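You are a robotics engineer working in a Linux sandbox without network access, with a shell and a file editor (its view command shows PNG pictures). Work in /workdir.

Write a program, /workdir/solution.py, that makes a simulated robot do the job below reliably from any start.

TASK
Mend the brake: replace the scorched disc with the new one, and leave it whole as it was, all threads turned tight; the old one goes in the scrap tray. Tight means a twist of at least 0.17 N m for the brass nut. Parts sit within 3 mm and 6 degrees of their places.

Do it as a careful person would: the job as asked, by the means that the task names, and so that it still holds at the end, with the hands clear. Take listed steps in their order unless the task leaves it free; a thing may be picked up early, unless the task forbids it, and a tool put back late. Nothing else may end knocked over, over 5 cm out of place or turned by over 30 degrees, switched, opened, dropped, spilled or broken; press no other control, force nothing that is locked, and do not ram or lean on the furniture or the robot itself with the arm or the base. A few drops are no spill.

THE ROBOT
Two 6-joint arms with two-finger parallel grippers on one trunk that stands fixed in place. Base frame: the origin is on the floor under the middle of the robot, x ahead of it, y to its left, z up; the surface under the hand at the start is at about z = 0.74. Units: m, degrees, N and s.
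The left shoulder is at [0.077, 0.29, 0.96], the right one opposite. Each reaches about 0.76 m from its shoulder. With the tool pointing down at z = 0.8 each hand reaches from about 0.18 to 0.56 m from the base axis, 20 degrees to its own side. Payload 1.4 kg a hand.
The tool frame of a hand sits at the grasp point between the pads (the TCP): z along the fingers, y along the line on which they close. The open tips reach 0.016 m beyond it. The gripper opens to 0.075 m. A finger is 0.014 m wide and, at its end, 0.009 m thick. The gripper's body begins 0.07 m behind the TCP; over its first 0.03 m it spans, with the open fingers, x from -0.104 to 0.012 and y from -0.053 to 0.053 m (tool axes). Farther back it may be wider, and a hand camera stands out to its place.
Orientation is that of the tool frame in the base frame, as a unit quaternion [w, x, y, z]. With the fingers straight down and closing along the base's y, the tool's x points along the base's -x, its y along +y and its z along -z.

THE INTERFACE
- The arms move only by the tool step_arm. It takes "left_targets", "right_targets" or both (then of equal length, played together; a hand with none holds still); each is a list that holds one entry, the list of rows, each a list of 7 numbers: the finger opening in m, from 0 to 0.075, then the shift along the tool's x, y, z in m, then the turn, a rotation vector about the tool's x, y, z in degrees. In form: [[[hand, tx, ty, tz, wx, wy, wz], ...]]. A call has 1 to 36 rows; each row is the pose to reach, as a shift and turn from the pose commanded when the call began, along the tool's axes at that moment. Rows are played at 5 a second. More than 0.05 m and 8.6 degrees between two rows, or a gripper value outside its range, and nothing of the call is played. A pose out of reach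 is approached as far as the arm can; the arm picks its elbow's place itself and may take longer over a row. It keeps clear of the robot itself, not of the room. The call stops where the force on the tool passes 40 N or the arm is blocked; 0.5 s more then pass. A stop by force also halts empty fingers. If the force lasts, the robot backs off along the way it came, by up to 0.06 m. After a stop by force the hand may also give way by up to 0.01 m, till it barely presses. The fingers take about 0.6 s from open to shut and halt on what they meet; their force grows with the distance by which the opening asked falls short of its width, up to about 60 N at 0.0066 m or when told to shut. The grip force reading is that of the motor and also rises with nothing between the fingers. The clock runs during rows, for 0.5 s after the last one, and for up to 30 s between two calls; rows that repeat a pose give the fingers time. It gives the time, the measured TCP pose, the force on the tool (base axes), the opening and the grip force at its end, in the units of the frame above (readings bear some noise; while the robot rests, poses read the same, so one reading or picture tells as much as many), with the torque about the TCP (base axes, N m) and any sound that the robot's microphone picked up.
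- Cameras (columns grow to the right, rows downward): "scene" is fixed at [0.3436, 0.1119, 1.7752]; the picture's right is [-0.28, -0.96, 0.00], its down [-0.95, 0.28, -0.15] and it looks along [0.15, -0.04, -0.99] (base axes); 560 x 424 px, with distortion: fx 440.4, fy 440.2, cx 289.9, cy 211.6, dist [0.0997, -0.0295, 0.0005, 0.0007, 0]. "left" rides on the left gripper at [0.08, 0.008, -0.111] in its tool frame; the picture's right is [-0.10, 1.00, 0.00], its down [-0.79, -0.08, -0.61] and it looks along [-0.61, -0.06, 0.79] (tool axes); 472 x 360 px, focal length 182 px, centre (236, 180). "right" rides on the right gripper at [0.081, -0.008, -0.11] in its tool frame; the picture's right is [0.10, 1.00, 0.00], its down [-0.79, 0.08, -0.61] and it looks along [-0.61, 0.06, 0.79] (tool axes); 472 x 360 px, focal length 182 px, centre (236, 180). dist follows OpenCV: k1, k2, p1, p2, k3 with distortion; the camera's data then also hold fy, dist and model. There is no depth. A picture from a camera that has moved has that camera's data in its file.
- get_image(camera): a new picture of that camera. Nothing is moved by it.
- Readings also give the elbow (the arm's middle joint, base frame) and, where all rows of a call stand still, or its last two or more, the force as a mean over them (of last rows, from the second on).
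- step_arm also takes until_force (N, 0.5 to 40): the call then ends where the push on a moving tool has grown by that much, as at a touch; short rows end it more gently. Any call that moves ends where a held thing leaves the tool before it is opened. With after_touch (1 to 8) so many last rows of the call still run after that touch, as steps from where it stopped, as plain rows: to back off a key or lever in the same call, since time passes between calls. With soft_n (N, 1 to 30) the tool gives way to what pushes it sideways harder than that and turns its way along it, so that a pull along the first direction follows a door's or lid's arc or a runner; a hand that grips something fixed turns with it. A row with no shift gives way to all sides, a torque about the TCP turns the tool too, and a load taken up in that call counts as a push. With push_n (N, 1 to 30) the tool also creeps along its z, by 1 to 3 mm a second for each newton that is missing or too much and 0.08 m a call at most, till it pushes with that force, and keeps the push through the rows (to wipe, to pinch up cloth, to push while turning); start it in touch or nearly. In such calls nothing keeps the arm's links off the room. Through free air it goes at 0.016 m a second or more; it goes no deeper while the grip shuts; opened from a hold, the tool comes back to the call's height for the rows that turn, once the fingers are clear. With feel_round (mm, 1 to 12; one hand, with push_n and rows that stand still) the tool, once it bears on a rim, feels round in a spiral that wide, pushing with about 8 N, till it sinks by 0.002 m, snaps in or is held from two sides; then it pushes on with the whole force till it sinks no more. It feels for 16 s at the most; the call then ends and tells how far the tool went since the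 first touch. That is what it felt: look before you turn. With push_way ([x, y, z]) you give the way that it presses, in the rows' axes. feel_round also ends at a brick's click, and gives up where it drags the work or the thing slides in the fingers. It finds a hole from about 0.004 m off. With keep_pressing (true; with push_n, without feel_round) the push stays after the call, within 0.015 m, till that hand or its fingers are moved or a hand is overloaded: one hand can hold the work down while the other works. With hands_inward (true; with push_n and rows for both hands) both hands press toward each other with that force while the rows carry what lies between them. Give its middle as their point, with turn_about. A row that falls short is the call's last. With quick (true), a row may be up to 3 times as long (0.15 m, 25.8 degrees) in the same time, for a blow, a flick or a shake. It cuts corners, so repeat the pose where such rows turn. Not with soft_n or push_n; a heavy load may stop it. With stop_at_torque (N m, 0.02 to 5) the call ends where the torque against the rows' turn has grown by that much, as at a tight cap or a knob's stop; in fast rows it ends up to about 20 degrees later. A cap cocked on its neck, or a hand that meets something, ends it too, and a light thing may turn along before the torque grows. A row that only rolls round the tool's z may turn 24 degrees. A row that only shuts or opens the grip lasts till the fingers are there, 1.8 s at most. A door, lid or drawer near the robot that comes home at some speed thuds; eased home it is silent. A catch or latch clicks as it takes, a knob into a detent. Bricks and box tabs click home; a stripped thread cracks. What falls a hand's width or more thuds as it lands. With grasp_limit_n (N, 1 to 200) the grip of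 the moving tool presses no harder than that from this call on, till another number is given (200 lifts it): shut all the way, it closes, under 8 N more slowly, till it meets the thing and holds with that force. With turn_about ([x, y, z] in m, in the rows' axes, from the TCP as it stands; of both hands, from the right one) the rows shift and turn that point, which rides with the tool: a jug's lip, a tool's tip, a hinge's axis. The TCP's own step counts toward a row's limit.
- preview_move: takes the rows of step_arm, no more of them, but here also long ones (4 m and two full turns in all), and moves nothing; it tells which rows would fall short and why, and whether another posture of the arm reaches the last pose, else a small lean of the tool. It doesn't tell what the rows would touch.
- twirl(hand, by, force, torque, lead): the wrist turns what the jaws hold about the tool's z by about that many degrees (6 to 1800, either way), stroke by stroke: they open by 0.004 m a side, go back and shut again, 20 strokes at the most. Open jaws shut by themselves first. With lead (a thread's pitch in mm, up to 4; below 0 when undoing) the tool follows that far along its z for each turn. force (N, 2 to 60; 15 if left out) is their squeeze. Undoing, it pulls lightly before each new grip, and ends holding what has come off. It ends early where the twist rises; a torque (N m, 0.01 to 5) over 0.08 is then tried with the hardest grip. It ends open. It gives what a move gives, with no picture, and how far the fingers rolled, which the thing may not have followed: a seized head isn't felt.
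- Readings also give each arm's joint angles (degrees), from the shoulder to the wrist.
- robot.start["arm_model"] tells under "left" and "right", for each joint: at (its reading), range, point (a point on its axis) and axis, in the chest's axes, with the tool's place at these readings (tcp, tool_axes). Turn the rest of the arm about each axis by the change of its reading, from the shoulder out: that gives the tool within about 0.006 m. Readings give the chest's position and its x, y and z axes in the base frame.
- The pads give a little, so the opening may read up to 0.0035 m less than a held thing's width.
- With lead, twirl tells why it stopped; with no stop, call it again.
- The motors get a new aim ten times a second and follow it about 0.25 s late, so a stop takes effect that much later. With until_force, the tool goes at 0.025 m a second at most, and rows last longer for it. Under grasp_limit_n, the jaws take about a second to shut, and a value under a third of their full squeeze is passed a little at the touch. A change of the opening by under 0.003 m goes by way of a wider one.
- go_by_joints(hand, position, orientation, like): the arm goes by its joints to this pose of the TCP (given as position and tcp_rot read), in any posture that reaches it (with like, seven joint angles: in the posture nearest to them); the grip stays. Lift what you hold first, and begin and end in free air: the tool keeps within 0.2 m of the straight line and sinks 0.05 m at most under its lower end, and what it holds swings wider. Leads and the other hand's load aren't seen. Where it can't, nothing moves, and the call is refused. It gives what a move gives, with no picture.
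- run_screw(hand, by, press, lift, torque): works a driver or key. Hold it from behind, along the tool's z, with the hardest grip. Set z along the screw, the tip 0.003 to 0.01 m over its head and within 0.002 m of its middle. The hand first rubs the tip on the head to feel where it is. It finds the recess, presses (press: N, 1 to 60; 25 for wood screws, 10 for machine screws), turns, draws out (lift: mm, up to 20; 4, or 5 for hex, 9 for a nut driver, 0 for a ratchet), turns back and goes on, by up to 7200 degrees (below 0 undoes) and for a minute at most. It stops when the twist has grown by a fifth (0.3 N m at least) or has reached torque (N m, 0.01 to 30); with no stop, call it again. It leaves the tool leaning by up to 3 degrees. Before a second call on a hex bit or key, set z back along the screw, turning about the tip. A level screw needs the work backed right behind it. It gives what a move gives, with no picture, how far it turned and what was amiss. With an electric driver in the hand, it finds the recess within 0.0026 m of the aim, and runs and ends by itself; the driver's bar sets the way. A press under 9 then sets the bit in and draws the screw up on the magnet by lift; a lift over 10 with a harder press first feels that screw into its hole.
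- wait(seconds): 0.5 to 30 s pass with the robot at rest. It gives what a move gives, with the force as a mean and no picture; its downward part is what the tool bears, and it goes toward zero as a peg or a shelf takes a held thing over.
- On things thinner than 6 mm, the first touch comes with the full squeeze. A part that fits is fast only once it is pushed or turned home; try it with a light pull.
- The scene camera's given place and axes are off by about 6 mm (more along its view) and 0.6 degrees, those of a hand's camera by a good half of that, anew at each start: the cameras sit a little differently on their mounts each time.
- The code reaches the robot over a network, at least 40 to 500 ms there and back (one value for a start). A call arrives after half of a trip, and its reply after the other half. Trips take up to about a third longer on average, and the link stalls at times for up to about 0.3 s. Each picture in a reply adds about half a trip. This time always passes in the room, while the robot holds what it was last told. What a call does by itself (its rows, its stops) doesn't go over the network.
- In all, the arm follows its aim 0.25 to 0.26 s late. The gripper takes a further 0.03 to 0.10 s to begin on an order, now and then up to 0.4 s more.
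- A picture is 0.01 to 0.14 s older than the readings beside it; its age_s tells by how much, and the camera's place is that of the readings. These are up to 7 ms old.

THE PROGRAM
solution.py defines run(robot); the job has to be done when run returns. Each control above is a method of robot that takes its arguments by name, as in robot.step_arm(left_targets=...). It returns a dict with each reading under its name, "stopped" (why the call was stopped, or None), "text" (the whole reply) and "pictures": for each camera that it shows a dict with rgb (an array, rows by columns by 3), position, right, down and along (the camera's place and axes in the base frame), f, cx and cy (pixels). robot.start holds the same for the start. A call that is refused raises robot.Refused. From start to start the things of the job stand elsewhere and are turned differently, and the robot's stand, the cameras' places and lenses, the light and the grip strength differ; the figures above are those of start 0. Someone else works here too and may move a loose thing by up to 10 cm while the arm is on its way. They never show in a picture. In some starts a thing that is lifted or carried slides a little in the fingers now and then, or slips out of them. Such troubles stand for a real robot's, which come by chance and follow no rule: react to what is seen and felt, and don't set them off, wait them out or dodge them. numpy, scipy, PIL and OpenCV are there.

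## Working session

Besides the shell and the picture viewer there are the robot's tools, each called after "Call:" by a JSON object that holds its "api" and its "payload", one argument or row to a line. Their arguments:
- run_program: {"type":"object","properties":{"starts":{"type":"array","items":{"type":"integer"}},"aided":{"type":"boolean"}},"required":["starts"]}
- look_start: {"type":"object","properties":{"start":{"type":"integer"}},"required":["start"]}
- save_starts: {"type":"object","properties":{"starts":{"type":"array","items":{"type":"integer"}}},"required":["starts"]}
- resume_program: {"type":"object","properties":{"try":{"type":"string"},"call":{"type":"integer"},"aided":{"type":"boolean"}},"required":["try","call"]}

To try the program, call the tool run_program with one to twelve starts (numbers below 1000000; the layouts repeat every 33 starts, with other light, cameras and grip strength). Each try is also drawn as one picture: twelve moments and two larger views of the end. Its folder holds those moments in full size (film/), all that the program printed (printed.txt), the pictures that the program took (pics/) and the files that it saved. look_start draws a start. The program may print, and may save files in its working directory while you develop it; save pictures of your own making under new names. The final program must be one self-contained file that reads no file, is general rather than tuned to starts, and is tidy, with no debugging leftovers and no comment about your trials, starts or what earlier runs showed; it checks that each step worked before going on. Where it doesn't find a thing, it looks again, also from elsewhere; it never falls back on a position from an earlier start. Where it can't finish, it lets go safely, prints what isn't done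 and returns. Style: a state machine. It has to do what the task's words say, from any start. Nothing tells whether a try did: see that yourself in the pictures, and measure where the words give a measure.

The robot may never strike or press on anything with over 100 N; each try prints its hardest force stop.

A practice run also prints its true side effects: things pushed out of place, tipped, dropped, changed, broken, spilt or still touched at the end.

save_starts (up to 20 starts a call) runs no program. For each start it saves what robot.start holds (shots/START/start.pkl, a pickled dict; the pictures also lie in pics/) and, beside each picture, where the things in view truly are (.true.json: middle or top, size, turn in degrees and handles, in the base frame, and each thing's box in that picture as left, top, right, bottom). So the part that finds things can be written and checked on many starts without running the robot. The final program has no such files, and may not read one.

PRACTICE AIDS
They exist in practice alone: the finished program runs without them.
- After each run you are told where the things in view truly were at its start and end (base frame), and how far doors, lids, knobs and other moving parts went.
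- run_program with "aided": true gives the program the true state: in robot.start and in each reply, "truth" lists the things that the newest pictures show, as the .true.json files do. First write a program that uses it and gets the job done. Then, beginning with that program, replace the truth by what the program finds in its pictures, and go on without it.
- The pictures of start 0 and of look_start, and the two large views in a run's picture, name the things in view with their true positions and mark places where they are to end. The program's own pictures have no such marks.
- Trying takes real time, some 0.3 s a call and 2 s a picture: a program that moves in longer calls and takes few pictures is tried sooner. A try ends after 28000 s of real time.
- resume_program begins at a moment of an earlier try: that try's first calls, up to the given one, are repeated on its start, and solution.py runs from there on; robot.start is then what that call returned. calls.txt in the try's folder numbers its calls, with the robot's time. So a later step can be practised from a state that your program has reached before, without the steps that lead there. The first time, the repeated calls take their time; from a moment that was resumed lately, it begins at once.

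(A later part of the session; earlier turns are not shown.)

```bash
cd /workdir; cat src/e_bench.py src/g_nuts.py
```

```text
class Bench:
    """What is known of the things on the bench, and the looking that keeps it true."""

    GOOD, FAIR = 0.43, 0.33

    def __init__(self):
        disc = dict(width=0.056, grip_at=0.0017, squeeze=40, seat=UP * 0.03, entry=0.009)
        self.brake = Thing("brake", BODY, "any", 0.048, 0.071, 120, 0.4)
        self.tray = Thing("scrap tray", TRAY, "yellow", 0.06, 0.028, 90, 0.33)
        self.old_disc = Part("scorched disc", SCORCHED, "dark", 0.028, 0.009, 0, 0.45, **disc)
        self.new_disc = Part("new disc", DISC, "green", 0.028, 0.009, 60, 0.45, fitted=False, **disc)
        self.collar = Part("collar", COLLAR, "red", 0.013, 0.01, 0, 0.5, width=0.026, grip_at=0.0025, squeeze=50,
                           seat=UP * 0.039, entry=0.01, falls=ON_EDGE)
        self.plate = Part("end plate", PLATE, "any", 0.047, 0.018, 120, 0.42, width=0.04, grip_at=0.008, squeeze=55,
                          seat=UP * 0.039, entry=0.014)
        self.nuts = [Part("nut", NUT, "yellow", 0.012, 0.026, 0, 0.52, width=0.024, grip_at=0.0135, squeeze=35,
                          seat=stud + UP * 0.045, entry=0.008, falls=TOPPLED, steady=12) for stud in STUDS[::-1]]
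        self.parts = [self.old_disc, self.new_disc, self.collar, self.plate, *self.nuts]
        self.things = [self.brake, self.tray, *self.parts]
        self.brake.astray = self.tray.astray = self.new_disc.astray = True
        self.bare, self.left_edge = np.zeros(GRID.shape[:2], bool), np.inf

    def shape(self, thing):
        if thing is not self.brake:
            return thing.shape
        return sum((part.shape.shifted(part.seat + UP * part.rise) for part in self.parts if part.fitted), BODY)

    def top(self, thing):
        return max(solid[4] for solid in self.shape(thing).solids)

    def seat(self, part, rise=0.0):
        return self.brake.pose.apply(part.seat + UP * rise)

    def place(self, part):
        """A part's pose, on the brake or off it."""
        return self.brake.resting(self.seat(part, part.rise)) if part.fitted else part.resting(part.pose.p)

    def others(self, thing):
        """The other things known to stand on the table."""
        loose = [part for part in self.parts if not (part.fitted or part.held or part.astray)]
        return [other for other in (self.brake, self.tray, *loose) if other.pose and other is not thing]

    def lose(self, part):
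        """Note that a part is not where it was thought to be."""
        if part.fitted:
            part.pose = self.place(part)
        part.astray, part.fitted, part.tight = True, False, False

    def scrapped(self):
        disc, tray = self.old_disc, self.tray
        if disc.fitted or disc.held or disc.astray:
            return False
        return apart(disc.middle(disc.pose), tray.pose.p) < 0.04 and disc.middle(disc.pose)[2] < TABLE + tray.height

    def ground(self, points, things, margin=0.0, table=TABLE):
        """The height of what is under each point, with these things made wider by the margin."""
        heights = [np.full(len(points), table)]
        for thing in things:
            if thing is self.tray:
                out = np.abs(thing.pose.inverse().apply(points)[:, :2]).max(1)
                heights.append(np.where(out < 0.055 + margin, TABLE + TRAY_FLOOR, table))
                heights.append(np.where(np.abs(out - 0.052) < 0.003 + margin, TABLE + thing.height, table))
                continue
            for x, y, radius, _, top in self.shape(thing).solids:
                inside = np.linalg.norm((points - thing.pose.apply([x, y, top]))[:, :2], axis=1) < radius + margin
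                heights.append(np.where(inside, TABLE + top, table))
        return np.max(heights, 0)

    def spots(self, view, thing):
        """Places in the view where the thing may stand, apart from those that other things take."""
        return [spot for spot in view.spots(thing.paint, 0.85 * thing.radius, 0.8 * self.top(thing))
                if all(apart(spot, other.pose.p) > 0.8 * other.radius + 0.4 * thing.radius
                       for other in self.others(thing))]

    def see(self, view, thing, rise_doubt):
        """Measure a thing near its last place, or else wherever the view shows it; False if it doesn't."""
        shape, top, last = self.shape(thing), self.top(thing), thing.pose.p
        gap = (thing.lowest(thing.pose) if thing.upset else last[2]) - TABLE
        if abs(gap) < 0.004:
            last = last - UP * gap / 2

        def fit(places, turns, shift, twist):
            guesses = [thing.resting(at_height(place, last[2]), turned) for place in places for turned in turns]
            return view.best_fit(shape, guesses, thing.spread(shift, rise_doubt, 0.5, twist), top)

        def rough_fits():
            for radius, step in ((0.006, 60), (0.013, 45)):
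                yield fit([last + radius * heading(angle) for angle in range(0, 360, step)], [0], 10, 8)[1]
            spots = [spot for spot in self.spots(view, thing) if apart(spot, last) < 0.15]
            yield fit([last] + spots[:2], thing.turns(), 10, 8)[1]

        turns, others = np.array([0] if thing is self.brake else thing.turns()), rough_fits()
        quality, pose = fit([last], turns, 4, 3)
        while quality < thing.fair + 0.1 and (rough := next(others, None)):
            second = fit([rough.p], turns + wrap(rough.yaw() - thing.pose.yaw()), 4, 3)
            if second[0] > quality + 0.04:
                quality, pose = second
        if quality > thing.fair:
            thing.pose = pose
        return quality > thing.fair

    def discover(self, views, thing):
        """Look for a thing anywhere on the table, and take its place from the view that shows it best."""
        best, shape = self.GOOD, self.shape(thing)
        for view in views:
            for spot in self.spots(view, thing):
                if thing.pose and apart(spot, thing.pose.p) > 0.25:
                    continue
                quality, pose = self.rough_fit(view, thing, spot)
                quality *= min(1.0, 0.3 + view.shows(view.project(pose.apply(shape.points))).mean())
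                if quality > best:
                    best, thing.astray = quality, False
                    thing.pose = standing(view.slid(pose.p, TABLE - pose.p[2], self.top(thing) / 2), pose.yaw())
        return best > self.GOOD

    def rough_fit(self, view, thing, spot):
        """Fit a thing that stands somewhere near the spot, with little trust in the camera's pose."""
        shape, top, spread = self.shape(thing), self.top(thing), thing.spread(8, 8, 2.5, 8)
        ahead = 0.15 * thing.radius * heading(bearing(spot - view.pose.p))
        guesses = [standing(view.slid(spot + way * ahead, lift, top / 2), turned)
                   for way, lift in ((-1, 0), (0, -0.012), (1, 0)) for turned in thing.turns()]
        quality, pose = view.best_fit(shape, guesses, spread, top)
        if quality > 0.15:
            guesses = [standing(view.slid(pose.p, TABLE + lift - pose.p[2], top / 2), pose.yaw())
                       for lift in (-0.02, -0.01, 0, 0.01)]
            pose = view.best_fit(shape, [pose] + guesses, spread, top)[1]
        return view.best_fit(shape, [pose], spread, top)

    def hunt(self, views, part, reach):
        """Look, within that reach of its last place, for a part that may lie anyhow; two views have to show it."""
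        def overlap(pose):
            return np.mean([view.overlap(part.shape, pose, part.paint) for view in views])

        def fit(pose):
            fits = [view.best_fit(part.shape, [pose], [3, 3, 3, 7, 7, 7], part.height / 2) for view in views]
            qualities, steps = zip(*((quality, pose.step_to(seen)) for quality, seen in fits))
            return (np.average(sorted(qualities), weights=[1, 2, 4, 4][-len(views):]),
                    pose.nudged(np.average(steps, 0, np.power(qualities, 4) + 1e-9)))

        finds = []
        for count, guess in enumerate(sorted(self.leads(views, part, reach), key=overlap, reverse=True)[:400]):
            quality, pose = fit(guess)
            if quality > 0.25:
                quality, pose = fit(pose)
            if quality > part.fair - 0.15 and not self.mistaken(part, part.middle(pose)[None])[0]:
                finds.append((quality + overlap(pose), quality, pose))
            if count > 40 and any(quality > part.fair + 0.05 for _, quality, _ in finds):
                break
        if finds:
            part.pose = max(finds, key=lambda find: find[0])[2]
        return bool(finds)

    def leads(self, views, part, reach):
        """Guesses at a lost part's pose: on its seat, and wherever its paint shows in two views."""
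        last, step = part.middle(part.pose), round(0.3 * part.radius / CELL)
        cells = GRID[::step, ::step].reshape(-1, 3)
        cells = cells[np.linalg.norm(cells - at_height(last, 0), axis=1) < reach]
        cells = cells + UP * (self.ground(cells, self.others(part))[:, None] + part.height / 2)
        circles = cells[:, None] + 0.6 * part.radius * CIRCLE
        shares = np.sort([view.share(part.paint, circles) for view in views], 0)[-2] * ~self.mistaken(part, cells)
        best = np.argsort(np.linalg.norm(cells - last, axis=1) - shares)[:200]
        seated = [self.brake.pose @ Pose(part.seat + UP * part.entry * share) for share in (0, 0.5, 1)]
        return seated + [pose for cell in cells[best[shares[best] > 0.3]] for pose in self.rests(part, cell)]

    def mistaken(self, part, points):
        """Which of the points are taken by other things of the part's paint."""
        taken = (self.ground(points, [self.tray], 0.006) > TABLE) & (part.paint == self.tray.paint)
        for other in self.parts:
            if other.paint == part.paint and not (other is part or other.astray):
                taken |= np.linalg.norm(points - other.middle(self.place(other)), axis=1) < 0.016
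        return taken

    def rests(self, part, point):
        """The ways in which the part may have come to rest with its middle about the point: those that leave it low."""
        skin, rests = np.vstack([part.shape.points * [scale, scale, 1] for scale in (1, 0.6, 0.2)]), []
        for margin in (0, -0.005):
            poses = [standing(point, yaw, tilt) @ Pose(-UP * part.height / 2) for tilt, yaw in part.falls]
            lifts = [(self.ground(pose.apply(skin), self.others(part), margin) - pose.apply(skin)[:, 2]).max()
                     for pose in poses]
            poses = [pose.shifted(UP * lift) for pose, lift in zip(poses, lifts) if lift < min(lifts) + 0.009]
            rests += [pose for pose in poses if not any(pose.is_near(rest, 0.003) for rest in rests)]
        return rests

    def regain(self, part):
        """Note how a part that has been found again stands: on the table, on its stud, or upset."""
        pose, seat = part.pose, self.seat(part)
        part.astray, part.rise = False, float(np.clip(pose.p[2] - seat[2], 0.001, part.entry))
        part.fitted = part in self.nuts and pose.tilt() < 15 and norm(pose.p - seat - UP * part.rise) < 0.007
        on_table = abs(pose.p[2] - TABLE) < 0.008 and self.ground(pose.p[None], self.others(part))[0] == TABLE
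        part.upset = not (part.fitted or on_table and pose.tilt() < 10)

    def sits(self, view, part, rises):
        """How well the view shows a part over its seat at one of these heights, that height, and its tilt."""
        slack = (0.4, 0.01) if part in self.nuts else (1.0, 2.5)
        guesses = [self.brake.pose @ Pose(part.seat + UP * rise) for rise in rises]
        quality, pose = view.best_fit(part.shape, guesses, [slack[0], slack[0], 2, slack[1], slack[1], 0.01], 0)
        pose = self.brake.pose.inverse() @ pose
        return quality, pose.p[2] - part.seat[2], pose.tilt()

    def hangs(self, view, nut, rise):
        """Whether the brake has come up with a nut that was lifted by that much."""
        brake, out = self.brake, heading(bearing(self.seat(nut) - self.brake.pose.p))
        tipping = np.r_[0, 0, 0, np.cross(out, UP) * np.degrees(rise / (brake.radius + norm(nut.seat[:2])))]
        down = [brake.pose, brake.pose.shifted(UP * 0.004)]
        up = [brake.pose.shifted(UP * rise), brake.pose.nudged(tipping, brake.pose.p - brake.radius * out)]
        down, up = (view.best_fit(self.shape(brake), guesses, [3, 3, 1.5, 1.5, 1.5, 3], self.top(brake) / 2)[0]
                    for guesses in (down, up))
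        return up > down

    def note_bare_table(self, view, near=None):
        """Enter the view, all of it or just round a point, in the map of bare table; shadows don't spoil that."""
        table, blue, known = view.from_above(TABLE, view.paints["table"], view.paints["blue"])
        if near is not None:
            known *= np.linalg.norm(GRID - at_height(near, 0), axis=2) < 0.07
        self.bare = np.where(known > 0.99, (table > 0.5) | self.bare & (blue > 0.5), self.bare)
        self.left_edge = GRID[self.bare, 1].max(initial=self.brake.pose.p[1])

    def room(self, part):
        """For each cell, how much room there is to spare for setting the part down there."""
        bare = cv2.medianBlur(np.uint8(self.bare), 5)
        room = cv2.distanceTransform(np.pad(bare, 1), cv2.DIST_L2, 5)[1:-1, 1:-1] * CELL - 0.012
        for other in self.others(part):
            clearance = other.radius + (0.03 if other is self.brake else 0.014)
            room = np.minimum(room, np.linalg.norm(GRID - at_height(other.pose.p, 0), axis=2) - clearance)
        return room - part.radius

    def free_spots(self, part, near, arms):
        """Bare places that these arms reach with ease, beginning near the given one; an upset part goes close in."""
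        room, spots = self.room(part), []
        cost = np.linalg.norm(GRID - at_height(near, 0), axis=2) + 10.0 * (room < 0) + 4 * np.maximum(0.018 - room, 0)
        for arm in arms:
            radius = np.linalg.norm(GRID - at_height(arm.points[0], 0), axis=2)
            cost += 10.0 * ((radius < 0.29) | (radius > 0.555)) + np.maximum(radius - 0.5, 0)
            cost += 3 * np.maximum(radius - 0.4, 0) * part.upset
        while cost.min() < 0.6 and len(spots) < 40:
            spots.append(at_height(GRID.reshape(-1, 3)[cost.argmin()], TABLE))
            cost[np.linalg.norm(GRID - at_height(spots[-1], 0), axis=2) < 0.025] = np.inf
        return spots


class Spanner:
    """Turns one nut with a hand's fingers, stroke by stroke, in the widest swing that the arm has there."""

    RUN_GRIP, HARD_GRIP = 25, 200
    SEAT_TORQUE, LEAST_TORQUE, TIGHT_TORQUE = 0.1, 0.21, 0.26
    DOUBT = 0.00015

    def __init__(self, hand, nut):
        self.hand, self.nut, self.bench = hand, nut, hand.bench
        point = self.bench.seat(nut, nut.grip_at + THREAD_LENGTH)
        azimuth, sweeps = hand.azimuth(point), []
        for pitch in range(12, 44, 4):
            halves = [next((swing - 5 for swing in range(5, 105, 5)
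                            if not hand.reaches(pinch(point, azimuth + way * swing, pitch))), 100)
                      for way in (-1, 1)]
            sweeps.append((sum(halves) - 2 * pitch if sum(halves) > 40 else -np.inf, pitch, *halves))
        score, self.pitch, below, above = max(sweeps)
        if score == -np.inf:
            raise Trouble("a nut is out of reach")
        self.low, self.high = azimuth - below, azimuth + above
        self.step = 14 if hand.radius(point) < 0.5 else 7
        self.travel = (above + below) / 360 * THREAD_PITCH

    def point(self):
        """Where the fingertips go: round the nut's head, and over the plate's boss."""
        return self.bench.seat(self.nut, max(BOSS_TOP + 0.004 - self.nut.seat[2], self.nut.rise + 0.013))

    def swing(self, last, step, climb=0.0, hump=0.0, **options):
        """Swing round the nut to that yaw, in steps of so many degrees; returns whether a twist stopped it."""
        first, start = self.hand.facing(self.hand.tool()), self.point()
        shares = np.linspace(0, 1, int(np.ceil(max(abs(last - first) / step, 1))) + 1)[1:]
        heights = climb * shares + hump * np.minimum(1, 2 * np.sin(np.pi * shares))
        poses = [pinch(start + UP * height, first + share * (last - first), self.pitch)
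                 for share, height in zip(shares, heights)]
        return self.hand.follow(poses, **options, **({"quick": True} if step > 8 else {}))

    def stand_round(self, yaw):
        """Bring the open fingers round the nut at that yaw."""
        hand, nut = self.hand, self.nut
        if norm(hand.tool().apply(FINGERTIP) - self.point()) < 0.012:
            self.swing(yaw, self.step, hump=0.008, opening=nut.opening)
        else:
            for _ in range(3):
                point = self.point()
                hand.go(pinch(point + UP * 0.025, yaw, self.pitch), opening=nut.opening)
                self.sight()
                if apart(point, self.point()) < 0.006:
                    break
            hand.move(pinch(self.point(), yaw, self.pitch), pace=0.008)
        rise = self.sight()
        if abs(rise - nut.rise) > 0.0015:
            nut.rise = float(np.clip((rise + nut.rise) / 2, 0, nut.entry))
        if hand.trim(pinch(self.point(), yaw, self.pitch), 0.0028) > 2.2:
            raise Trouble("the fingers do not come round the nut")

    def sight(self):
        """See that the nut is on its stud; returns how high it stands."""
        view = self.hand.watch(self.bench.brake)
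        for rises in ([self.nut.rise], np.linspace(0, self.nut.entry, 3)):
            quality, rise, _ = self.bench.sits(view, self.nut, rises)
            if quality > self.bench.FAIR:
                return rise
        self.bench.lose(self.nut)
        raise Trouble("a nut is not on its stud")

    def seize(self, squeeze, press):
        """Grip the nut and press on it, which keeps the light brake from sliding on the table."""
        hand = self.hand
        hand.follow([pinch(self.point(), hand.facing(hand.tool()), self.pitch)], opening=0.0, settle=1,
                    force=-UP * press, grasp_limit_n=squeeze)
        hand.check_grip(self.nut)

    def stroke(self, last, step, squeeze, press, **options):
        """Turn the nut to that yaw and count its rise; returns whether a twist stopped it."""
        hand, first = self.hand, self.hand.facing(self.hand.tool())
        self.seize(squeeze, press)
        stopped = self.swing(last, step, climb=(last - first) / 360 * THREAD_PITCH, settle=1, force=-UP * press,
                             ease=True, **options)
        hand.check_grip(self.nut)
        self.nut.rise += (hand.facing(hand.tool()) - first) / 360 * THREAD_PITCH
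        return stopped

    def comes_off(self):
        """Lift the gripped nut slowly: True if it leaves the brake, else it is put back."""
        hand, nut, start = self.hand, self.nut, self.hand.tool()
        hand.grip(0.0, nut.squeeze)
        hand.hold(nut, standing(self.bench.seat(nut, THREAD_LENGTH)))
        hand.move(start.shifted(UP * 0.02), pace=0.003, free=False)
        rise = hand.tool().p[2] - start.p[2]
        if rise > 0.012 and not self.bench.hangs(hand.watch(), nut, rise):
            return True
        hand.move(start, pace=0.003, free=False)
        self.let_stand(THREAD_LENGTH - self.DOUBT)
        return False

    def let_stand(self, rise):
        self.hand.let_go()
        self.nut.fitted, self.nut.rise = True, rise

    def leave(self):
        self.hand.grip(self.nut.opening)
        self.hand.withdraw()

    def undo(self):
        """Unscrew the nut till it is the hand's load; no stroke ends just where the thread does."""
        hand, nut, doubt = self.hand, self.nut, self.DOUBT
        for count in range(int(2 * THREAD_LENGTH / self.travel)):
            self.stand_round(self.low)
            last, left = self.high, THREAD_LENGTH - nut.rise
            if left > 2 * doubt and abs(left - self.travel) < doubt:
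                last = self.low + (left - doubt) / THREAD_PITCH * 360
            if nut.tight or (count % 5 == 4 and nut.rise < 0.002):
                self.stroke(self.low + 30, 5, self.HARD_GRIP, 12)
                nut.tight = False
            self.stroke(last, self.step, self.RUN_GRIP, 5)
            if nut.rise > THREAD_LENGTH + 0.8 * doubt and self.comes_off():
                return hand.withdraw()
        raise Trouble("a nut does not come off")

    def start(self):
        """Set the held nut on its stud and give it a first turn; it is let go once it is felt and seen to be on."""
        hand, nut = self.hand, self.nut
        yaws = np.linspace(self.high - 10, self.low, int((self.high - self.low) / 7) + 1)
        hand.approach_seat(yaws[0])
        for ahead in (0, 0, 0.0025, -0.0025, 0.004, -0.004):
            offset = ahead * heading(0)
            hand.aim_at_seat(yaws[0], offset)
            poses = [hand.over_seat(THREAD_LENGTH, yaw, offset) for yaw in (self.high, *yaws)]
            hand.move(poses[1], pace=0.002, force=-UP * 3)
            hand.follow(poses[2:], settle=1, force=-UP * 3, ease=True)
            if hand.load_rise() < nut.entry - 0.0004 and self.looks_started():
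                return self.let_stand(THREAD_LENGTH - self.travel)
            hand.follow(poses[-2::-1], settle=1, free=False)
            hand.move(hand.over_seat(nut.entry + 0.012, self.high), pace=0.004, free=False)
            hand.approach_seat(yaws[0])
        raise Trouble("a nut does not take the thread")

    def looks_started(self):
        """Whether a picture fits the brake with the held nut on its thread."""
        view, nut, bench = self.hand.look(), self.nut, self.bench
        nut.fitted, nut.rise = True, THREAD_LENGTH - self.travel
        bench.see(view, bench.brake, 1.2)
        nut.fitted = False
        quality, rise, _ = bench.sits(view, nut, (THREAD_LENGTH, nut.entry))
        return quality > 0.5 and rise < THREAD_LENGTH + 0.0007

    def run_down(self):
        """Screw the nut down till it bears on the plate."""
        for _ in range(int(2 * THREAD_LENGTH / self.travel)):
            self.stand_round(self.high)
            way = (5, 30, 12) if self.nut.rise - self.travel < 0.0008 else (self.step, self.RUN_GRIP, 5)
            stopped = self.stroke(self.low, *way, stop_at_torque=self.SEAT_TORQUE)
            if self.nut.rise < (0.001 if stopped else -0.0003):
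                self.nut.rise = 0.0
                return self.leave()
        raise Trouble("a nut does not come down on the plate")

    def tighten(self):
        """Turn the nut on in small steps till the twist, less that of the empty hand's friction, is enough."""
        hand, nut, first = self.hand, self.nut, min((self.low + self.high) / 2 + 25, self.high - 10)
        self.stand_round(first + 10)
        self.swing(first, 3)
        friction, twists = hand.reading("moment")[2], []
        self.seize(self.HARD_GRIP, 15)
        for yaw in np.arange(first - 5, max(first - 61, self.low), -5):
            self.swing(yaw, 2.5, force=-UP * 15)
            twists.append(hand.reading("moment")[2] - friction)
            if twists[-1] > self.TIGHT_TORQUE:
                break
        nut.tight = twists[-1] > self.TIGHT_TORQUE or np.median(twists[-3:]) > self.LEAST_TORQUE
        hand.ease()
        self.leave()
        if not nut.tight:
            nut.rise = 0.0006
            raise Trouble("a nut did not come tight")
```

```bash
cd /workdir; cat src/f_hand.py
```

```text
# ---------------------------------------------------------------- handling

WORK_PITCHES, STEEP_PITCHES = (24, 28, 32, 36), (40, 44, 48)


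class Hand(Arm):
    """An arm at work on the bench: it looks at things, and takes, carries, sets down and fits the parts."""

    CLEAR = TABLE + 0.085
    VIEWS = ((0.085, 0, 16), (0.045, 0, 16), (0.03, -50, 18), (0.03, -90, 14), (0.03, 0, 30), (0.03, 50, 18),
             (0.03, 90, 14))

    def __init__(self, link, side, bench):
        super().__init__(link, side)
        self.bench, self.load, self.resting = bench, None, False
        self.bulk = np.vstack([HOUSING, self.mount.p + CAMERA_CASE])

    def raised(self, pose):
        """The pose, lifted till the hand and its load pass over everything on the bench, and kept within reach."""
        for tool in (eased(pose, share) for share in (0, 0.15, 0.3, 0.5)):
            lows = [tool.apply(np.vstack([FINGERTIP, self.bulk]))[:, 2].min() - 0.005]
            if self.load:
                lows.append(self.load.lowest(tool @ self.load.held))
            tool = self.drawn_in(tool.shifted(UP * max(0.0, self.CLEAR - min(lows))), 0.04, 32)
            if self.reaches(tool, 32):
                break
        return tool

    def drawn_in(self, pose, most, elbow):
        """The pose, drawn toward the shoulder as far as the arm's reach asks."""
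        poses = (pose.shifted(-back * heading(self.azimuth(pose.p))) for back in np.linspace(0, most, 30))
        return next((pose for pose in poses if self.reaches(pose, elbow)), pose)

    def is_clear(self, tool, part, margin=0.005):
        """Whether the open hand, standing round the part, keeps off other things and doesn't overhang the table."""
        finger = FINGER_SKIN + [0, part.opening / 2, 0]
        points = np.vstack([tool.apply(np.vstack([finger, finger * [1, -1, 1]])), tool.apply(self.bulk) - UP * 0.01])
        things = [other for other in self.bench.others(part)
                  if part.upset or apart(tool.apply(FINGERTIP), other.pose.p) > other.radius]
        ground = self.bench.ground(points, things, margin, TABLE - 0.004) - max(0.003 - margin, 0)
        return np.all(points[:, 2] > ground) and tool.apply(WRIST)[1] < self.bench.left_edge

    def go(self, goal, **options):
        """Travel to the goal, over the top of things unless it is close by, and not leaning backward on the way."""
        here, self.resting = self.tool(), False
        if (apart(here.p, goal.p) < 0.012 and abs(self.facing(goal) - self.facing(here)) < 10
                and abs(pitch_of(goal) - pitch_of(here)) < 30):
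            self.move(goal, pace=0.01, **options)
        else:
            start, end = self.raised(here), self.raised(goal)
            upright = [self.raised(eased(pose, 1)) for pose in (start, end) if pitch_of(pose) < -5]
            self.move(start, start, *upright, end, end, goal, **options)

    def withdraw(self):
        self.move(self.raised(self.tool()), pace=0.012)

    def rest(self):
        if not self.resting:
            way = 0 if self.side == "left" else -35
            self.go(pinch(at_height(self.points[0] + 0.2 * heading(way), 0.965), way, 0))
            self.resting = True

    def viewpoint(self, point, swing=0.0, pitch=16.0):
        return self.drawn_in(pinch(point, self.azimuth(point) + swing, pitch), 0.3, 45)

    def views_round(self, point):
        """Views of a place on the table, from high over it and from both sides."""
        views = []
        for height, swing in ((0.2, 0), (0.1, 80), (0.1, 0), (0.1, -80)):
            viewpoint = self.raised(self.viewpoint(at_height(point, TABLE + height), swing))
            if self.reaches(viewpoint, 30) and viewpoint.apply(WRIST)[1] < self.bench.left_edge:
                self.go(viewpoint, opening=0.075)
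                views.append(self.look())
        return views

    def calibrate_on(self, thing):
        """Look at a thing from several sides and fit the arm's errors."""
        bench, sightings, miss, pose = self.bench, [], np.inf, thing.pose
        shape, top, spread = bench.shape(thing), bench.top(thing), [5, 5, 4, 1.5, 1.5, 3]
        thing.astray, self.offsets, self.sag = True, np.zeros(6), 0.0
        for height, swing, pitch in self.VIEWS:
            viewpoint = self.raised(self.viewpoint(at_height(pose.p, TABLE + top + height), swing, pitch))
            if not self.reaches(viewpoint, 30):
                continue
            self.go(viewpoint, opening=0.075)
            view, guesses = self.look(), [pose]
            if not sightings:
                spots = [spot for spot in bench.spots(view, thing) if apart(spot, pose.p) < 0.13][:2]
                guesses = [bench.rough_fit(view, thing, spot)[1] for spot in [pose.p] + spots]
            quality, seen = view.best_fit(shape, [view.best_fit(shape, guesses, spread, top)[1]], spread, top)
            if quality > bench.GOOD:
                sightings.append((self.q, self.slack.copy(), seen.inverse() @ self.tool()))
                pose, miss = self.calibrate(sightings, seen)
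            elif not sightings:
                break
        if len(sightings) < 4 or miss > 1.6:
            raise Trouble(f"the {self.side} hand does not get a steady sight of the {thing.name}")
        thing.pose, thing.astray, self.calibrated = pose, False, True

    def watch(self, thing=None, needed=True):
        """Take a picture and measure the load and the thing in it; returns the view."""
        view = self.look()
        if self.load:
            self.measure_load(view)
        if thing and not self.bench.see(view, thing, 1.2 if self.side == "left" else 3) and needed:
            thing.astray = True
            raise Trouble(f"the {thing.name} is not where it was")
        return view

    def measure_load(self, view):
        """Measure how the load sits in the fingers, also if it has slid, and leave it out of the view."""
        part, tool = self.load, self.tool()
        self.check_grip(part)
        turns = (0, -15, 15) if part.symmetry == 60 else (0,)
        guesses = [tool @ part.gripped @ standing(0 * UP, turned) for turned in turns]
        quality, pose = view.best_fit(part.shape, guesses, part.spread(1.5, 0.6, 0.7, 1.5), part.grip_at)
        guesses = [tool @ part.gripped.shifted(slide) for slide in (0 * UP, 0.005 * UP)]
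        slid = view.best_fit(part.shape, guesses, part.spread(4, 4, 5, 5), part.grip_at)
        if slid[0] > quality + 0.08:
            quality, pose = slid
            part.gripped = tool.inverse() @ pose
        if quality > self.bench.FAIR:
            part.held = tool.inverse() @ pose
        view.cover_thing(part.shape, tool @ part.held)

    def locate(self, part):
        """Measure where a part is, on the brake or off it; an upset one may be hidden from here."""
        self.watch(self.bench.brake if part.fitted else part, needed=not part.upset)
        return self.bench.place(part).p

    def stances(self, part, pitches, keyed):
        """The yaws and pitches in which a part may be taken, best first.

        Keyed, the hand faces the part in a way that lets the fingers pass between the brake's studs.
        """
        azimuth = self.azimuth(self.bench.place(part).p)
        if part.upset:
            costs = {(azimuth + swing, pitch): part.awkwardness(azimuth + swing, pitch)
                     + 0.05 * (abs(swing) + abs(pitch - 24)) for swing in range(-100, 101, 5)
                     for pitch in range(-32, 49, 4)}
            return sorted((stance for stance in costs if costs[stance] < np.inf), key=costs.get)
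        yaws = azimuth + np.arange(-70, 71, 10)
        if part.fitted:
            yaws = [self.work_yaw()]
        elif keyed and part.symmetry:
            yaws = azimuth + wrap(part.pose.yaw() + 60 - azimuth, part.symmetry) + part.symmetry * np.arange(-1, 2)
            yaws = yaws[np.abs(yaws - azimuth) < 75]
        return [(yaw, pitch) for pitch in pitches for yaw in sorted(yaws, key=lambda yaw: abs(yaw - azimuth))]

    def stance(self, part, pitches, keyed=False, last=None):
        """The best yaw and pitch that the hand has room and reach for, or None; the last one is kept to if it may be.

        For an upset part, less room and a straighter elbow will do if need be.
        """
        pose, stances = self.bench.place(part), self.stances(part, pitches, keyed)
        close = [stance for stance in stances if last and stance[1] == last[1] and abs(stance[0] - last[0]) < 25]
        demands = [(0.005, 50)] + [(0.002, 50), (0.002, 28), (-0.001, 28)] * part.upset
        for choices in (sorted(close, key=lambda stance: abs(stance[0] - last[0])), stances):
            for (margin, elbow), (yaw, pitch) in itertools.product(demands, choices):
                tool = part.grasp(pose, yaw, pitch)
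                if (self.is_clear(tool, part, margin) and self.reaches(tool, elbow if pitch < 46 else 28)
                        and self.posture(tool.shifted(UP * 0.035)) is not None):
                    return yaw, pitch
        return None

    def work_yaw(self):
        """The yaw at the brake in which one stud is straight behind the fingers."""
        brake = self.bench.brake.pose
        ahead = self.azimuth(brake.p) - 10
        return ahead + wrap(brake.yaw() + 60 - ahead, 120)

    def take(self, part, pitches, keyed=False):
        """Pick a part up from the table or off the brake."""
        def grasp(height):
            return part.grasp(self.bench.place(part), *stance).shifted(UP * height)

        stance = None
        for attempt in range(6):
            stance = self.stance(part, pitches, keyed, stance)
            if not stance:
                raise Trouble(f"the {part.name} cannot be taken where it is")
            if attempt and self.tool().is_near(grasp(0.03)):
                break
            self.go(grasp(0.03), opening=part.opening)
            point = self.locate(part)
        else:
            raise Trouble(f"the {part.name} does not keep its place")
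        self.move(grasp(0.012), pace=0.008)
        if apart(point, self.locate(part)) > 0.01:
            raise Trouble(f"the {part.name} was moved")
        self.move(grasp(0), pace=0.005)
        self.trim(grasp(0), 0.0012, 2)
        self.locate(part)
        self.grip(0.0, part.squeeze)
        self.hold(part, self.bench.place(part))
        self.check_grip(part)
        self.move(self.tool().shifted(UP * (part.entry + 0.004)), pace=0.003, free=False)
        self.withdraw()
        self.watch()

    def grips(self, part):
        return abs(self.width() + 0.001 - part.span) < 0.0045

    def check_grip(self, part):
        if not self.grips(part):
            raise Trouble(f"the fingers do not hold the {part.name}")

    def hold(self, part, pose):
        """Note that the part, which was at this pose, is now the hand's load."""
        held = self.tool().inverse() @ pose
        part.gripped = part.held = held.shifted(part.middle(held) * [0, -1, 0])
        self.load, part.fitted, part.tight = part, False, False

    def let_go(self):
        """Open the fingers a little round the load, which stays where it is."""
        part = self.load
        part.pose = self.tool() @ part.held
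        self.grip(min(part.opening, part.width + 0.012))
        self.load = part.held = part.gripped = None

    def landing(self, places):
        """The first of these places at which the load can best be set down, and the tool pose for that."""
        part = self.load
        flaws = {way: part.flaw(pinch(0 * UP, *way))
                 for way in itertools.product(range(-90, 91, 10), range(-42, 51, 4))}
        ways = sorted(flaws, key=lambda way: flaws[way] + 0.05 * abs(way[0]))
        for least, most in itertools.pairwise(min(flaws.values()) + np.array([0, 4, 10, 30, 200])):
            for point, (swing, pitch) in itertools.product(places, [way for way in ways if least <= flaws[way] < most]):
                tool = part.laid(point, self.azimuth(point) + swing, pitch)
                if self.is_clear(tool, part) and self.reaches(tool, 50 if pitch_of(tool) < 46 else 28):
                    return point, tool
        raise Trouble(f"there is no place for the {part.name}")

    def put(self, places, point, height, thing=None):
        """Set the load down at one of the places(point), which are asked for anew after each look from above."""
        last = None
        for _ in range(6):
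            point, goal = self.landing(places(point))
            if last and goal.is_near(last, 0.01, 14):
                return self.set_down(point, goal)
            self.go(goal.shifted(UP * height))
            self.bench.note_bare_table(self.watch(thing), point)
            last = goal
        raise Trouble(f"the place for the {self.load.name} does not stay free")

    def park(self, near, hands):
        """Set the load down on bare table near a point, within easy reach of these hands."""
        self.put(lambda point: self.bench.free_spots(self.load, point, hands), near, 0.04)

    def put_in_tray(self):
        tray = self.bench.tray
        self.put(lambda _: [tray.pose.p + UP * TRAY_FLOOR], None, 0.055, tray)

    def set_down(self, point, goal):
        """Lower the load onto the point, and see that it stays there; if it is laid down, it has to be looked for."""
        part = self.load
        self.move(goal.shifted(UP * 0.006), pace=0.008)
        self.trim(goal.shifted(UP * 0.006), 0.002, 1)
        self.move(goal.shifted(-UP * 0.002), pace=0.003, free=False)
        self.let_go()
        part.upset, part.astray = False, part.pose.tilt() > part.steady + 3
        part.pose = standing(at_height(part.middle(part.pose), point[2]), part.pose.yaw())
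        self.move(self.tool().shifted(UP * 0.035), pace=0.008)
        self.grip(part.opening)
        if point[2] > TABLE:
            self.move(self.viewpoint(point + UP * 0.065, pitch=20))
        if not part.astray:
            self.watch(part)

    def abandon(self):
        """Lower the load onto whatever is under it, and let go."""
        points = (self.tool() @ self.load.held).apply(self.load.shape.points)
        gap = (points[:, 2] - self.bench.ground(points, self.bench.others(self.load))).min()
        self.move(self.tool().shifted(-UP * gap), pace=0.005, free=False)
        self.let_go()

    def over_seat(self, rise, yaw=None, offset=0 * UP):
        """The tool pose that has the load at that height over its seat, with an offset that turns with the hand.

        Without a yaw, it is keyed to the brake.
        """
        part, bench = self.load, self.bench
        if yaw is None:
            yaw = self.work_yaw()
            if part.symmetry:
                yaw += wrap(bench.brake.pose.yaw() + part.held.inverse().yaw() - yaw, part.symmetry)
        return part.tool_for(bench.seat(part, rise) + turn(UP * yaw) @ offset, yaw)

    def load_rise(self):
        return (self.tool() @ self.load.held).p[2] - self.bench.seat(self.load)[2]

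    def approach_seat(self, yaw=None):
        """Bring the load over its seat, well above the studs."""
        for _ in range(4):
            goal = self.over_seat(self.load.entry + 0.02, yaw)
            self.go(goal)
            self.watch(self.bench.brake)
            if apart(goal.p, self.over_seat(self.load.entry + 0.02, yaw).p) < 0.005:
                return self.trim(self.over_seat(self.load.entry + 0.02, yaw), 0.0015, 2)
        raise Trouble("the brake does not keep its place")

    def aim_at_seat(self, yaw=None, offset=0 * UP):
        """Hold the load just over its guide, by eye."""
        rise = self.load.entry + 0.0035
        self.move(self.over_seat(rise, yaw, offset), pace=0.006)
        self.watch(self.bench.brake, needed=False)
        self.trim(self.over_seat(rise, yaw, offset), 0.0008)

    def insert(self):
        """Slip the load onto its guide: set it on lightly, wriggle, and try a little aside if it doesn't sink."""
        part = self.load
        self.approach_seat()
        ring_of = [0.0012 * heading(angle) for angle in (0, 120, 240, 60, 180, 300)]
        for offset in [0 * UP, 0 * UP] + ring_of + [2 * offset for offset in ring_of]:
            self.aim_at_seat(offset=offset)
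            goal = self.over_seat(part.entry - 0.004, offset=offset)
            self.move(goal, pace=0.002, free=False)
            if self.load_rise() > part.entry - 0.003:
                axis = self.bench.seat(part)
                twists = [goal.nudged(np.r_[0, 0, 0, UP * angle], axis) for angle in (2, 4, 6, 3, 0, -2, -4, -6, -3, 0)]
                self.follow(twists, force=-UP * 1.5)
            if self.load_rise() < part.entry - 0.003:
                return
        raise Trouble(f"the {part.name} does not go on")

    def press_home(self, forces, clicks):
        """Push the load down to its seat with rising force, till more clicks than these are heard, and ease off."""
        goal = self.tool().shifted(-UP * self.load_rise())
        for force in forces:
            self.move(goal, pace=0.002, force=-UP * force)
            if self.link.clicks > clicks:
                break
        self.ease()

    def ease(self):
        """Take the force off the tool."""
        self.follow([self.tool()], settle=2, free=False)
```

```bash
cd /workdir; cat src/h_job.py; cat dev/log.py
```

```text
# ---------------------------------------------------------------- the job

class Job:
    """The state machine: each state is one step with one thing, and the bench tells which is due."""

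    LOOKOUTS = ((0.37, 0.13, -5, 8), (0.34, 0.28, 5, 2), (0.27, 0.12, -20, -2), (0.33, 0.03, -35, 10))
    MOST_TRIES = 7

    def __init__(self, robot):
        self.link, self.bench = Link(robot), Bench()
        self.left, self.right = self.hands = [Hand(self.link, side, self.bench) for side in ("left", "right")]
        self.mapped, self.inspected, self.rounds = False, False, 0

    def due(self):
        """The states still to be gone through, in their order, each with its thing."""
        bench = self.bench
        states = [(self.calibrate, bench.brake, not self.left.calibrated), (self.map, bench.brake, not self.mapped)]
        states += [(self.put_away, hand.load, True) for hand in self.hands if hand.load]
        states += [(self.search, thing, thing.astray) for thing in (bench.tray, bench.new_disc)
                   if thing is bench.tray or not thing.pose]
        states += [(self.hunt, part, part.astray) for part in bench.parts if part.pose]
        states += [(self.stand_up, part, part.upset) for part in bench.parts
                   if not (part is bench.old_disc and bench.scrapped())]
        states += [(self.search, bench.brake, bench.brake.astray)]
        if bench.old_disc.fitted:
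            states += [(self.unscrew, nut, nut.fitted) for nut in bench.nuts]
            states += [(self.take_off, part, part.fitted) for part in (bench.plate, bench.collar)]
        states += [(self.scrap, bench.old_disc, not bench.scrapped())]
        states += [(self.fit, part, not part.fitted) for part in (bench.new_disc, bench.collar, bench.plate)]
        for nut in bench.nuts[::-1]:
            states += [(self.start, nut, not nut.fitted), (self.run_down, nut, nut.rise > 0.0005)]
        states += [(self.tighten, nut, not nut.tight) for nut in bench.nuts]
        states += [(self.inspect, bench.brake, not self.inspected)]
        return [(state, thing) for state, thing, due in states if due]

    def run(self):
        tries = Counter()
        while self.due():
            state, thing = self.due()[0]
            tries[state, thing] += 1
            if tries[state, thing] > self.MOST_TRIES:
                break
            self.attempt(state, thing)
        self.attempt(self.finish, self.bench.brake)
        left = [f"{state.__name__.replace('_', ' ')}: {thing.name}" for state, thing in self.due()]
        print("Not done: " + "; ".join(left) if left else "The brake is mended.")

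    def attempt(self, state, thing):
        try:
            state(thing)
        except (Trouble, self.link.robot.Refused) as trouble:
            print(f"{state.__name__}: {trouble}")
            for hand in self.hands:
                self.recover(hand)

    def recover(self, hand):
        """Get a hand clear of the work after a step that went wrong; a nut that may have caught is left behind."""
        for _ in range(3):
            try:
                if part := hand.load:
                    hand.grip(0.0)
                    on_stud = (hand.tool() @ part.held).is_near(Pose(self.bench.seat(part, 0.005)), 0.005, np.inf)
                    if not hand.grips(part) or on_stud and part in self.bench.nuts:
                        hand.let_go()
                        self.bench.lose(part)
                if not hand.load and hand.opening == 0:
                    hand.grip(min(hand.width() + 0.012, 0.075))
                if not hand.resting:
                    hand.withdraw()
                    hand.limber()
                return
            except (Trouble, self.link.robot.Refused) as trouble:
                print(f"recover: {trouble}")

    def use(self, hand):
        """Give the bench to one hand."""
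        (self.right if hand is self.left else self.left).rest()
        if hand is self.right and not hand.calibrated:
            hand.calibrate_on(self.bench.tray)
        return hand

    def parking(self):
        """A place beside the brake, within easy reach and well back from the table's edge."""
        x, y, _ = self.bench.brake.pose.p
        return np.array([min(x + 0.02, 0.52), y + 0.13, TABLE])

    def overviews(self):
        """Views of the table from the left hand, from one lookout after the other."""
        hand = self.use(self.left)
        self.rounds += 1
        for x, y, yaw, pitch in self.LOOKOUTS:
            aside = 0.0 if self.rounds < 3 else np.sin(2.4 * self.rounds)
            hand.go(hand.drawn_in(pinch(np.array([x, y + 0.03 * aside, 0.96]), yaw - 20 * aside, pitch), 0.1, 40),
                    opening=0.075)
            yield hand.look()

    def calibrate(self, brake):
        if not any(self.bench.discover([view], brake) for view in self.overviews()):
            raise Trouble("the brake is not in sight")
        self.left.calibrate_on(brake)

    def map(self, _):
        views = list(self.overviews())
        for view in views:
            self.bench.note_bare_table(view)
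        for thing in self.bench.things:
            if thing.astray:
                self.bench.discover(views, thing)
        self.mapped = True

    def search(self, thing):
        for view in self.overviews():
            self.bench.note_bare_table(view)
            if self.bench.discover([view], thing):
                return
        raise Trouble(f"the {thing.name} is not in sight")

    def hunt(self, part):
        """Look for a part that fell or was moved, round its last place and then all over, and then from close by."""
        hand = self.use(self.left if self.left.radius(part.pose.p) < max(0.6, self.right.radius(part.pose.p))
                        else self.right)
        last, views = part.pose, hand.views_round(part.pose.p)
        found = len(views) > 1 and self.bench.hunt(views, part, 0.2)
        if not found and not self.bench.hunt(list(self.overviews()), part, 0.6):
            raise Trouble(f"the {part.name} is not in sight")
        if not found or apart(part.pose.p, last.p) > 0.04:
            views = self.use(hand).views_round(part.pose.p)
            if len(views) > 1 and not self.bench.hunt(views, part, 0.03):
                raise Trouble(f"the {part.name} is not where it seemed to be")
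        self.bench.regain(part)

    def stand_up(self, part):
        self.pass_on(part, self.left)

    def put_away(self, part):
        hand = self.left if self.left.load is part else self.right
        hand.park(self.parking() if hand is self.left else hand.tool().p, [hand])

    def unscrew(self, nut):
        Spanner(self.use(self.left), nut).undo()
        self.left.park(self.parking(), [self.left])

    def take_off(self, part):
        self.use(self.left).take(part, WORK_PITCHES)
        self.left.park(self.parking(), [self.left])

    def pass_on(self, part, to):
        """Have whichever hand can take the part set it down within easy reach of the hand given."""
        for pitches, hand in itertools.product((WORK_PITCHES, STEEP_PITCHES), self.hands):
            if hand.stance(part, pitches):
                self.use(hand).take(part, pitches)
                middle = (hand.points[0] + to.points[0]) / 2
                near = self.parking() if hand is to is self.left else middle + [0.36, 0, 0]
                return hand.park(near, {hand} if part.upset else {hand, to})
        part.upset = not part.fitted
        raise Trouble(f"the {part.name} is out of reach")

    def scrap(self, disc):
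        floor = self.bench.tray.pose.p + UP * TRAY_FLOOR
        for hand in self.hands[:1] if disc.fitted else self.hands:
            pitches = [pitch for pitch in WORK_PITCHES + (STEEP_PITCHES[:2] if hand is self.right else ())
                       if hand.reaches(pinch(floor, hand.azimuth(floor), pitch), 55)]
            if hand.stance(disc, pitches):
                self.use(hand).take(disc, pitches)
                return hand.put_in_tray()
        self.pass_on(disc, min(self.hands, key=lambda hand: hand.radius(floor)))

    def fetch(self, part, pitches):
        """Have the left hand take a loose part in a way that suits its seat."""
        if not self.left.stance(part, pitches, keyed=True):
            self.pass_on(part, self.left)
        self.use(self.left).take(part, pitches, keyed=True)

    def fit(self, part):
        hand, bench = self.left, self.bench
        self.fetch(part, WORK_PITCHES)
        clicks = self.link.clicks
        hand.insert()
        hand.press_home([6, 10, 15, 20, 26] if part is bench.collar else [4], clicks)
        if part is bench.collar and self.link.clicks == clicks:
            raise Trouble("the collar does not click")
        hand.let_go()
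        part.fitted, part.rise = True, 0.0
        hand.move(hand.tool().shifted(UP * 0.03), pace=0.008)
        quality, rise, tilt = bench.sits(hand.watch(bench.brake), part, (0, part.entry / 2, part.entry))
        if quality < bench.FAIR or rise > 0.002 or tilt > 4:
            bench.lose(part)
            raise Trouble(f"the {part.name} is not on its seat")

    def start(self, nut):
        spanner = Spanner(self.left, nut)
        self.fetch(nut, [spanner.pitch])
        spanner.start()

    def run_down(self, nut):
        Spanner(self.use(self.left), nut).run_down()

    def tighten(self, nut):
        Spanner(self.use(self.left), nut).tighten()

    def inspect(self, brake):
        hand = self.use(self.left)
        hand.go(hand.viewpoint(brake.pose.p + UP * 0.11), opening=0.075)
        view = hand.watch(brake)
        for nut in self.bench.nuts:
            quality, rise, _ = self.bench.sits(view, nut, (0, THREAD_LENGTH))
            nut.tight = quality > self.bench.FAIR and rise < 0.002
        self.inspected = all(nut.tight for nut in self.bench.nuts)

    def finish(self, _):
        for hand in self.hands:
            if hand.load:
                hand.abandon()
            hand.rest()


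def run(robot):
    Job(robot).run()


import pickle, time, sys
np.set_printoptions(precision=4, suppress=True, linewidth=200)
LOG = []
_out = open('dev.txt', 'w')
BASE = [0]
def say(*a):
    print(BASE[0] + len(LOG) - 1, *a, file=_out, flush=True)
_call = Link.call
def short(t):
    return {'brass nut': 'N', 'brake body': 'B', 'end plate': 'P', 'new disc': 'D', 'scorched disc': 'O', 'scrap tray': 'T', 'retaining collar': 'C'}.get(t['name'], t['name']) + ' %d %d %d y%d' % (*np.round(np.array(t['centre']) * 1000), t.get('yaw') or 0) + (' t%d' % t['tilt'] if t.get('tilt') else '')
TRUTH = {}
def _logged(self, name, **kw):
    if not LOG: LOG.append(('start', {}, self.robot.start))
    t = time.time(); o = _call(self, name, **kw); LOG.append((name, kw, o)); o['real'] = time.time() - t
    extra = [l for l in o['text'].split('\n') if l and not l.startswith(('left_', 'right_', 'chest', 'clock', 'left joints', 'right joints', 'taken'))]
    if extra: say('   >>', name, ' | '.join(extra)[:600])
    if name == 'get_image' and 'truth' in o:
        TRUTH['now'] = o
        s = [short(t) for t in o['truth'] if 'centre' in t and t['name'] in ('brass nut', 'brake body', 'end plate', 'new disc', 'scorched disc', 'scrap tray', 'retaining collar')]
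        new = [x for x in s if x not in TRUTH.get('old', ())]
        if new: say('   truth', ' | '.join(new))
        TRUTH['old'] = (list(TRUTH.get('old', ())) + new)[-14:]
    return o
Link.call = _logged
def save():
    for k in range(0, len(LOG), 60):
        with open('log_%02d.pkl' % (k // 60), 'wb') as f: pickle.dump(LOG[k:k + 60], f)
def mm(step): return np.round(step * [1000, 1000, 1000, 1, 1, 1], 1)
def brief(pose): return 'None' if pose is None else '%.1f %.1f %.1f y%.1f t%.1f' % (*pose.p * 1000, pose.yaw(), pose.tilt())
def caller(k=2):
    names = []; f = sys._getframe(k)
    while f and len(names) < 2:
        if f.f_code.co_name not in ('move', 'follow', 'swing', 'go', 'wrapped', 'watch'): names.append(f.f_code.co_name)
        f = f.f_back
    return '<'.join(names)
def show(tag, A, goal=None):
    if not hasattr(A, "load"): A.load = None
    o = A.link.readings; h = A.side; T = A.tool()
    say(tag, 't', o['clock'], h[0], np.round(T.p * 1000, 1), 'y%.0f' % A.facing(T), '' if goal is None else mm(goal.step_to(T)), 'F', o[h + '_wrist_force'], 'Mz', o[h + '_moment'][2], 'op', o[h + '_opening'], o.get(h + '_finger_force'), ('rise %.1f' % (A.load_rise() * 1000)) if A.load and apart(T.p, A.bench.seat(A.load)) < .02 else '')
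def after(cls, name):
    def deco(hook):
        f = getattr(cls, name)
        def wrapped(self, *a, **k):
            r = f(self, *a, **k); hook(self, r, *a, **k); return r
        wrapped.__name__ = name; setattr(cls, name, wrapped)
    return deco
@after(Arm, 'follow')
def _(A, r, poses, **k): show(caller(3), A, poses[-1])
@after(Arm, 'grip')
def _(A, r, *a): show('grip<' + caller(3), A)
FITS = []
@after(View, 'best_fit')
def _(V, r, *a): FITS.append(r[0])
@after(Bench, 'see')
def _(B, r, view, thing, *a): say(' see', thing.name, 'ok' if r else 'FAILED', 'q', np.round(FITS, 2), brief(thing.pose)); FITS.clear()
@after(Bench, 'discover')
def _(B, r, view, thing): say(' discover', thing.name, r, 'q %.2f' % max(FITS + [0]), brief(thing.pose)); FITS.clear()
@after(Bench, 'sits')
def _(B, r, view, part, *a): say(' sits', part.name, 'q %.2f rise %.1f tilt %.1f' % (r[0], r[1] * 1000, r[2]), 'count %.1f' % (part.rise * 1000)); FITS.clear()
@after(Bench, 'hangs')
def _(B, r, view, nut, rise): say(' hangs', r, 'rise %.1f' % (rise * 1000), np.round(FITS, 2)); FITS.clear()
@after(Bench, 'hunt')
def _(B, r, views, part, reach): say(' hunt', part.name, r, len(views), 'views', len(FITS), 'fits', np.round(sorted(FITS)[-6:], 2), brief(part.pose)); FITS.clear()
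@after(Bench, 'regain')
def _(B, r, part): say(' regain', part.name, 'upset', part.upset, 'fitted', part.fitted)
@after(Hand, 'stance')
def _(A, r, part, *a, **k): part.upset and say(' stance', A.side, r and np.round(r), r and 'awk %.0f' % part.awkwardness(*r))
@after(Hand, 'landing')
def _(A, r, *a): say(' landing', np.round(r[0], 3), 'yaw %.0f pitch %.0f' % (A.facing(r[1]), pitch_of(r[1])), 'tilt %.0f' % (r[1] @ A.load.held).tilt())
@after(Hand, 'measure_load')
def _(A, r, view):
    p = A.load; P = A.tool() @ p.held
    say(' load', p.name, 'q', np.round(FITS, 2), brief(P), 'held-gripped', mm((A.tool() @ p.gripped).step_to(P))); FITS.clear()
@after(Arm, 'calibrate')
def _(A, r, s, *a): say(' cal', len(s), 'q', np.round(FITS, 2), 'miss %.2f' % r[1], brief(r[0]), 'off', np.round(A.offsets, 1), 'sag %.1f play %.2f' % (A.sag * 1000, A.play[0])); FITS.clear()
_attempt = Job.attempt
def attempt(self, state, thing):
    say('=====', state.__name__, thing.name, 'real %.0f' % (time.time() - T0)); checkpoint(self); _attempt(self, state, thing)
Job.attempt = attempt
T0 = time.time()
_print = print
def print(*a, **k):
    _print(*a, **k)
    if not k: say('!!!!!', *a)
class _Out(pickle.Pickler):
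    def persistent_id(self, o):
        if isinstance(o, Link): return 'Link()'
        if isinstance(o, type) and globals().get(o.__name__) is o and o.__module__ == Link.__module__: return o.__name__
        if isinstance(o, Shape): return next((n for n in ('BODY', 'PLATE', 'NUT', 'COLLAR', 'DISC', 'TRAY', 'SCORCHED') if o is globals()[n]), None)
def checkpoint(job):
    n = BASE[0] + len(LOG) - 1
    if LOG:
        with open('ck_%d.pkl' % n, 'wb') as f: _Out(f).dump((job, {k: v for k, v in job.link.readings.items() if k != 'pictures'}, None))
def restore(robot, run, n):
    link = Link(robot)
    class In(pickle.Unpickler):
        def persistent_load(self, pid): return link if pid == 'Link()' else globals()[pid]
    job, link.readings, _ = In(open('/workdir/runs/%s/ck_%d.pkl' % (run, n), 'rb')).load()
    BASE[0] = n; LOG.append(('start', {}, robot.start))
    return job
def main(robot): Job(robot).run()
def run(robot):
    try: main(robot)
    finally: save()
```

```bash
cd /workdir; for s in 310 311 312 313 314 315 316 317 318 319 320 321; do echo "## $s: $(grep -E '^[0-9]+ tighten' runs/028_start$s/dev.txt | awk '{for(i=1;i<=NF;i++) if($i=="Mz") printf "%s ", $(i+1)}')"; done; ls runs/028_start312 | head -5; grep -n "=====" runs/028_start312/dev.txt | tail -20
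```

```text
## 310: 0.03 0.36 0.08 0.29 0.35 0.07 0.24 0.28 0.37 
## 311: 0.04 0.33 0.05 0.29 0.4 0.07 0.28 0.37 
## 312: 0.01 0.27 0.36 0.03 0.29 0.37 0.03 0.26 0.29 0.23 0.32 
## 313: 0.05 0.27 0.28 0.34 0.06 0.27 0.32 0.26 0.38 0.05 0.22 0.27 0.4 
## 314: 0.06 0.32 0.32 0.44 0.02 0.36 0.03 0.19 0.27 0.37 
## 315: 0.05 0.11 0.15 0.2 0.26 0.34 0.08 0.27 0.29 0.34 0.42 0.01 0.17 0.25 0.3 
## 316: 0.04 0.34 0.04 0.25 0.33 0.06 0.34 
## 317: 0.03 0.32 0.06 0.34 0.04 0.28 0.33 
## 318: 0.03 0.37 0.07 0.2 0.31 0.4 0.05 0.28 0.34 
## 319: 0.1 0.3 0.23 0.37 0.08 0.21 0.21 0.36 0.05 0.2 0.32 
## 320: 0.07 0.18 0.26 0.3 0.37 0.02 0.3 0.06 0.2 0.3 0.39 
## 321: 0.09 0.27 0.31 0.41 0.07 0.26 0.26 0.35 0.07 0.2 0.23 0.19 0.31 0.34 
calls.txt
ck_156.pkl
ck_17.pkl
ck_221.pkl
ck_241.pkl
319:221 ===== take_off end plate real 819
347:241 ===== take_off collar real 865
373:259 ===== scrap scorched disc real 903
401:279 ===== fit new disc real 945
437:306 ===== fit collar real 992
469:327 ===== fit end plate real 1033
506:355 ===== start nut real 1085
512:358 ===== hunt nut real 1091
525:374 ===== stand_up nut real 1139
555:396 ===== start nut real 1193
584:417 ===== run_down nut real 1245
647:461 ===== start nut real 1477
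678:482 ===== run_down nut real 1530
748:530 ===== start nut real 1798
779:551 ===== run_down nut real 1845
844:596 ===== tighten nut real 2114
861:608 ===== tighten nut real 2141
877:620 ===== tighten nut real 2166
895:633 ===== inspect brake real 2197
902:635 ===== finish brake real 2200
```

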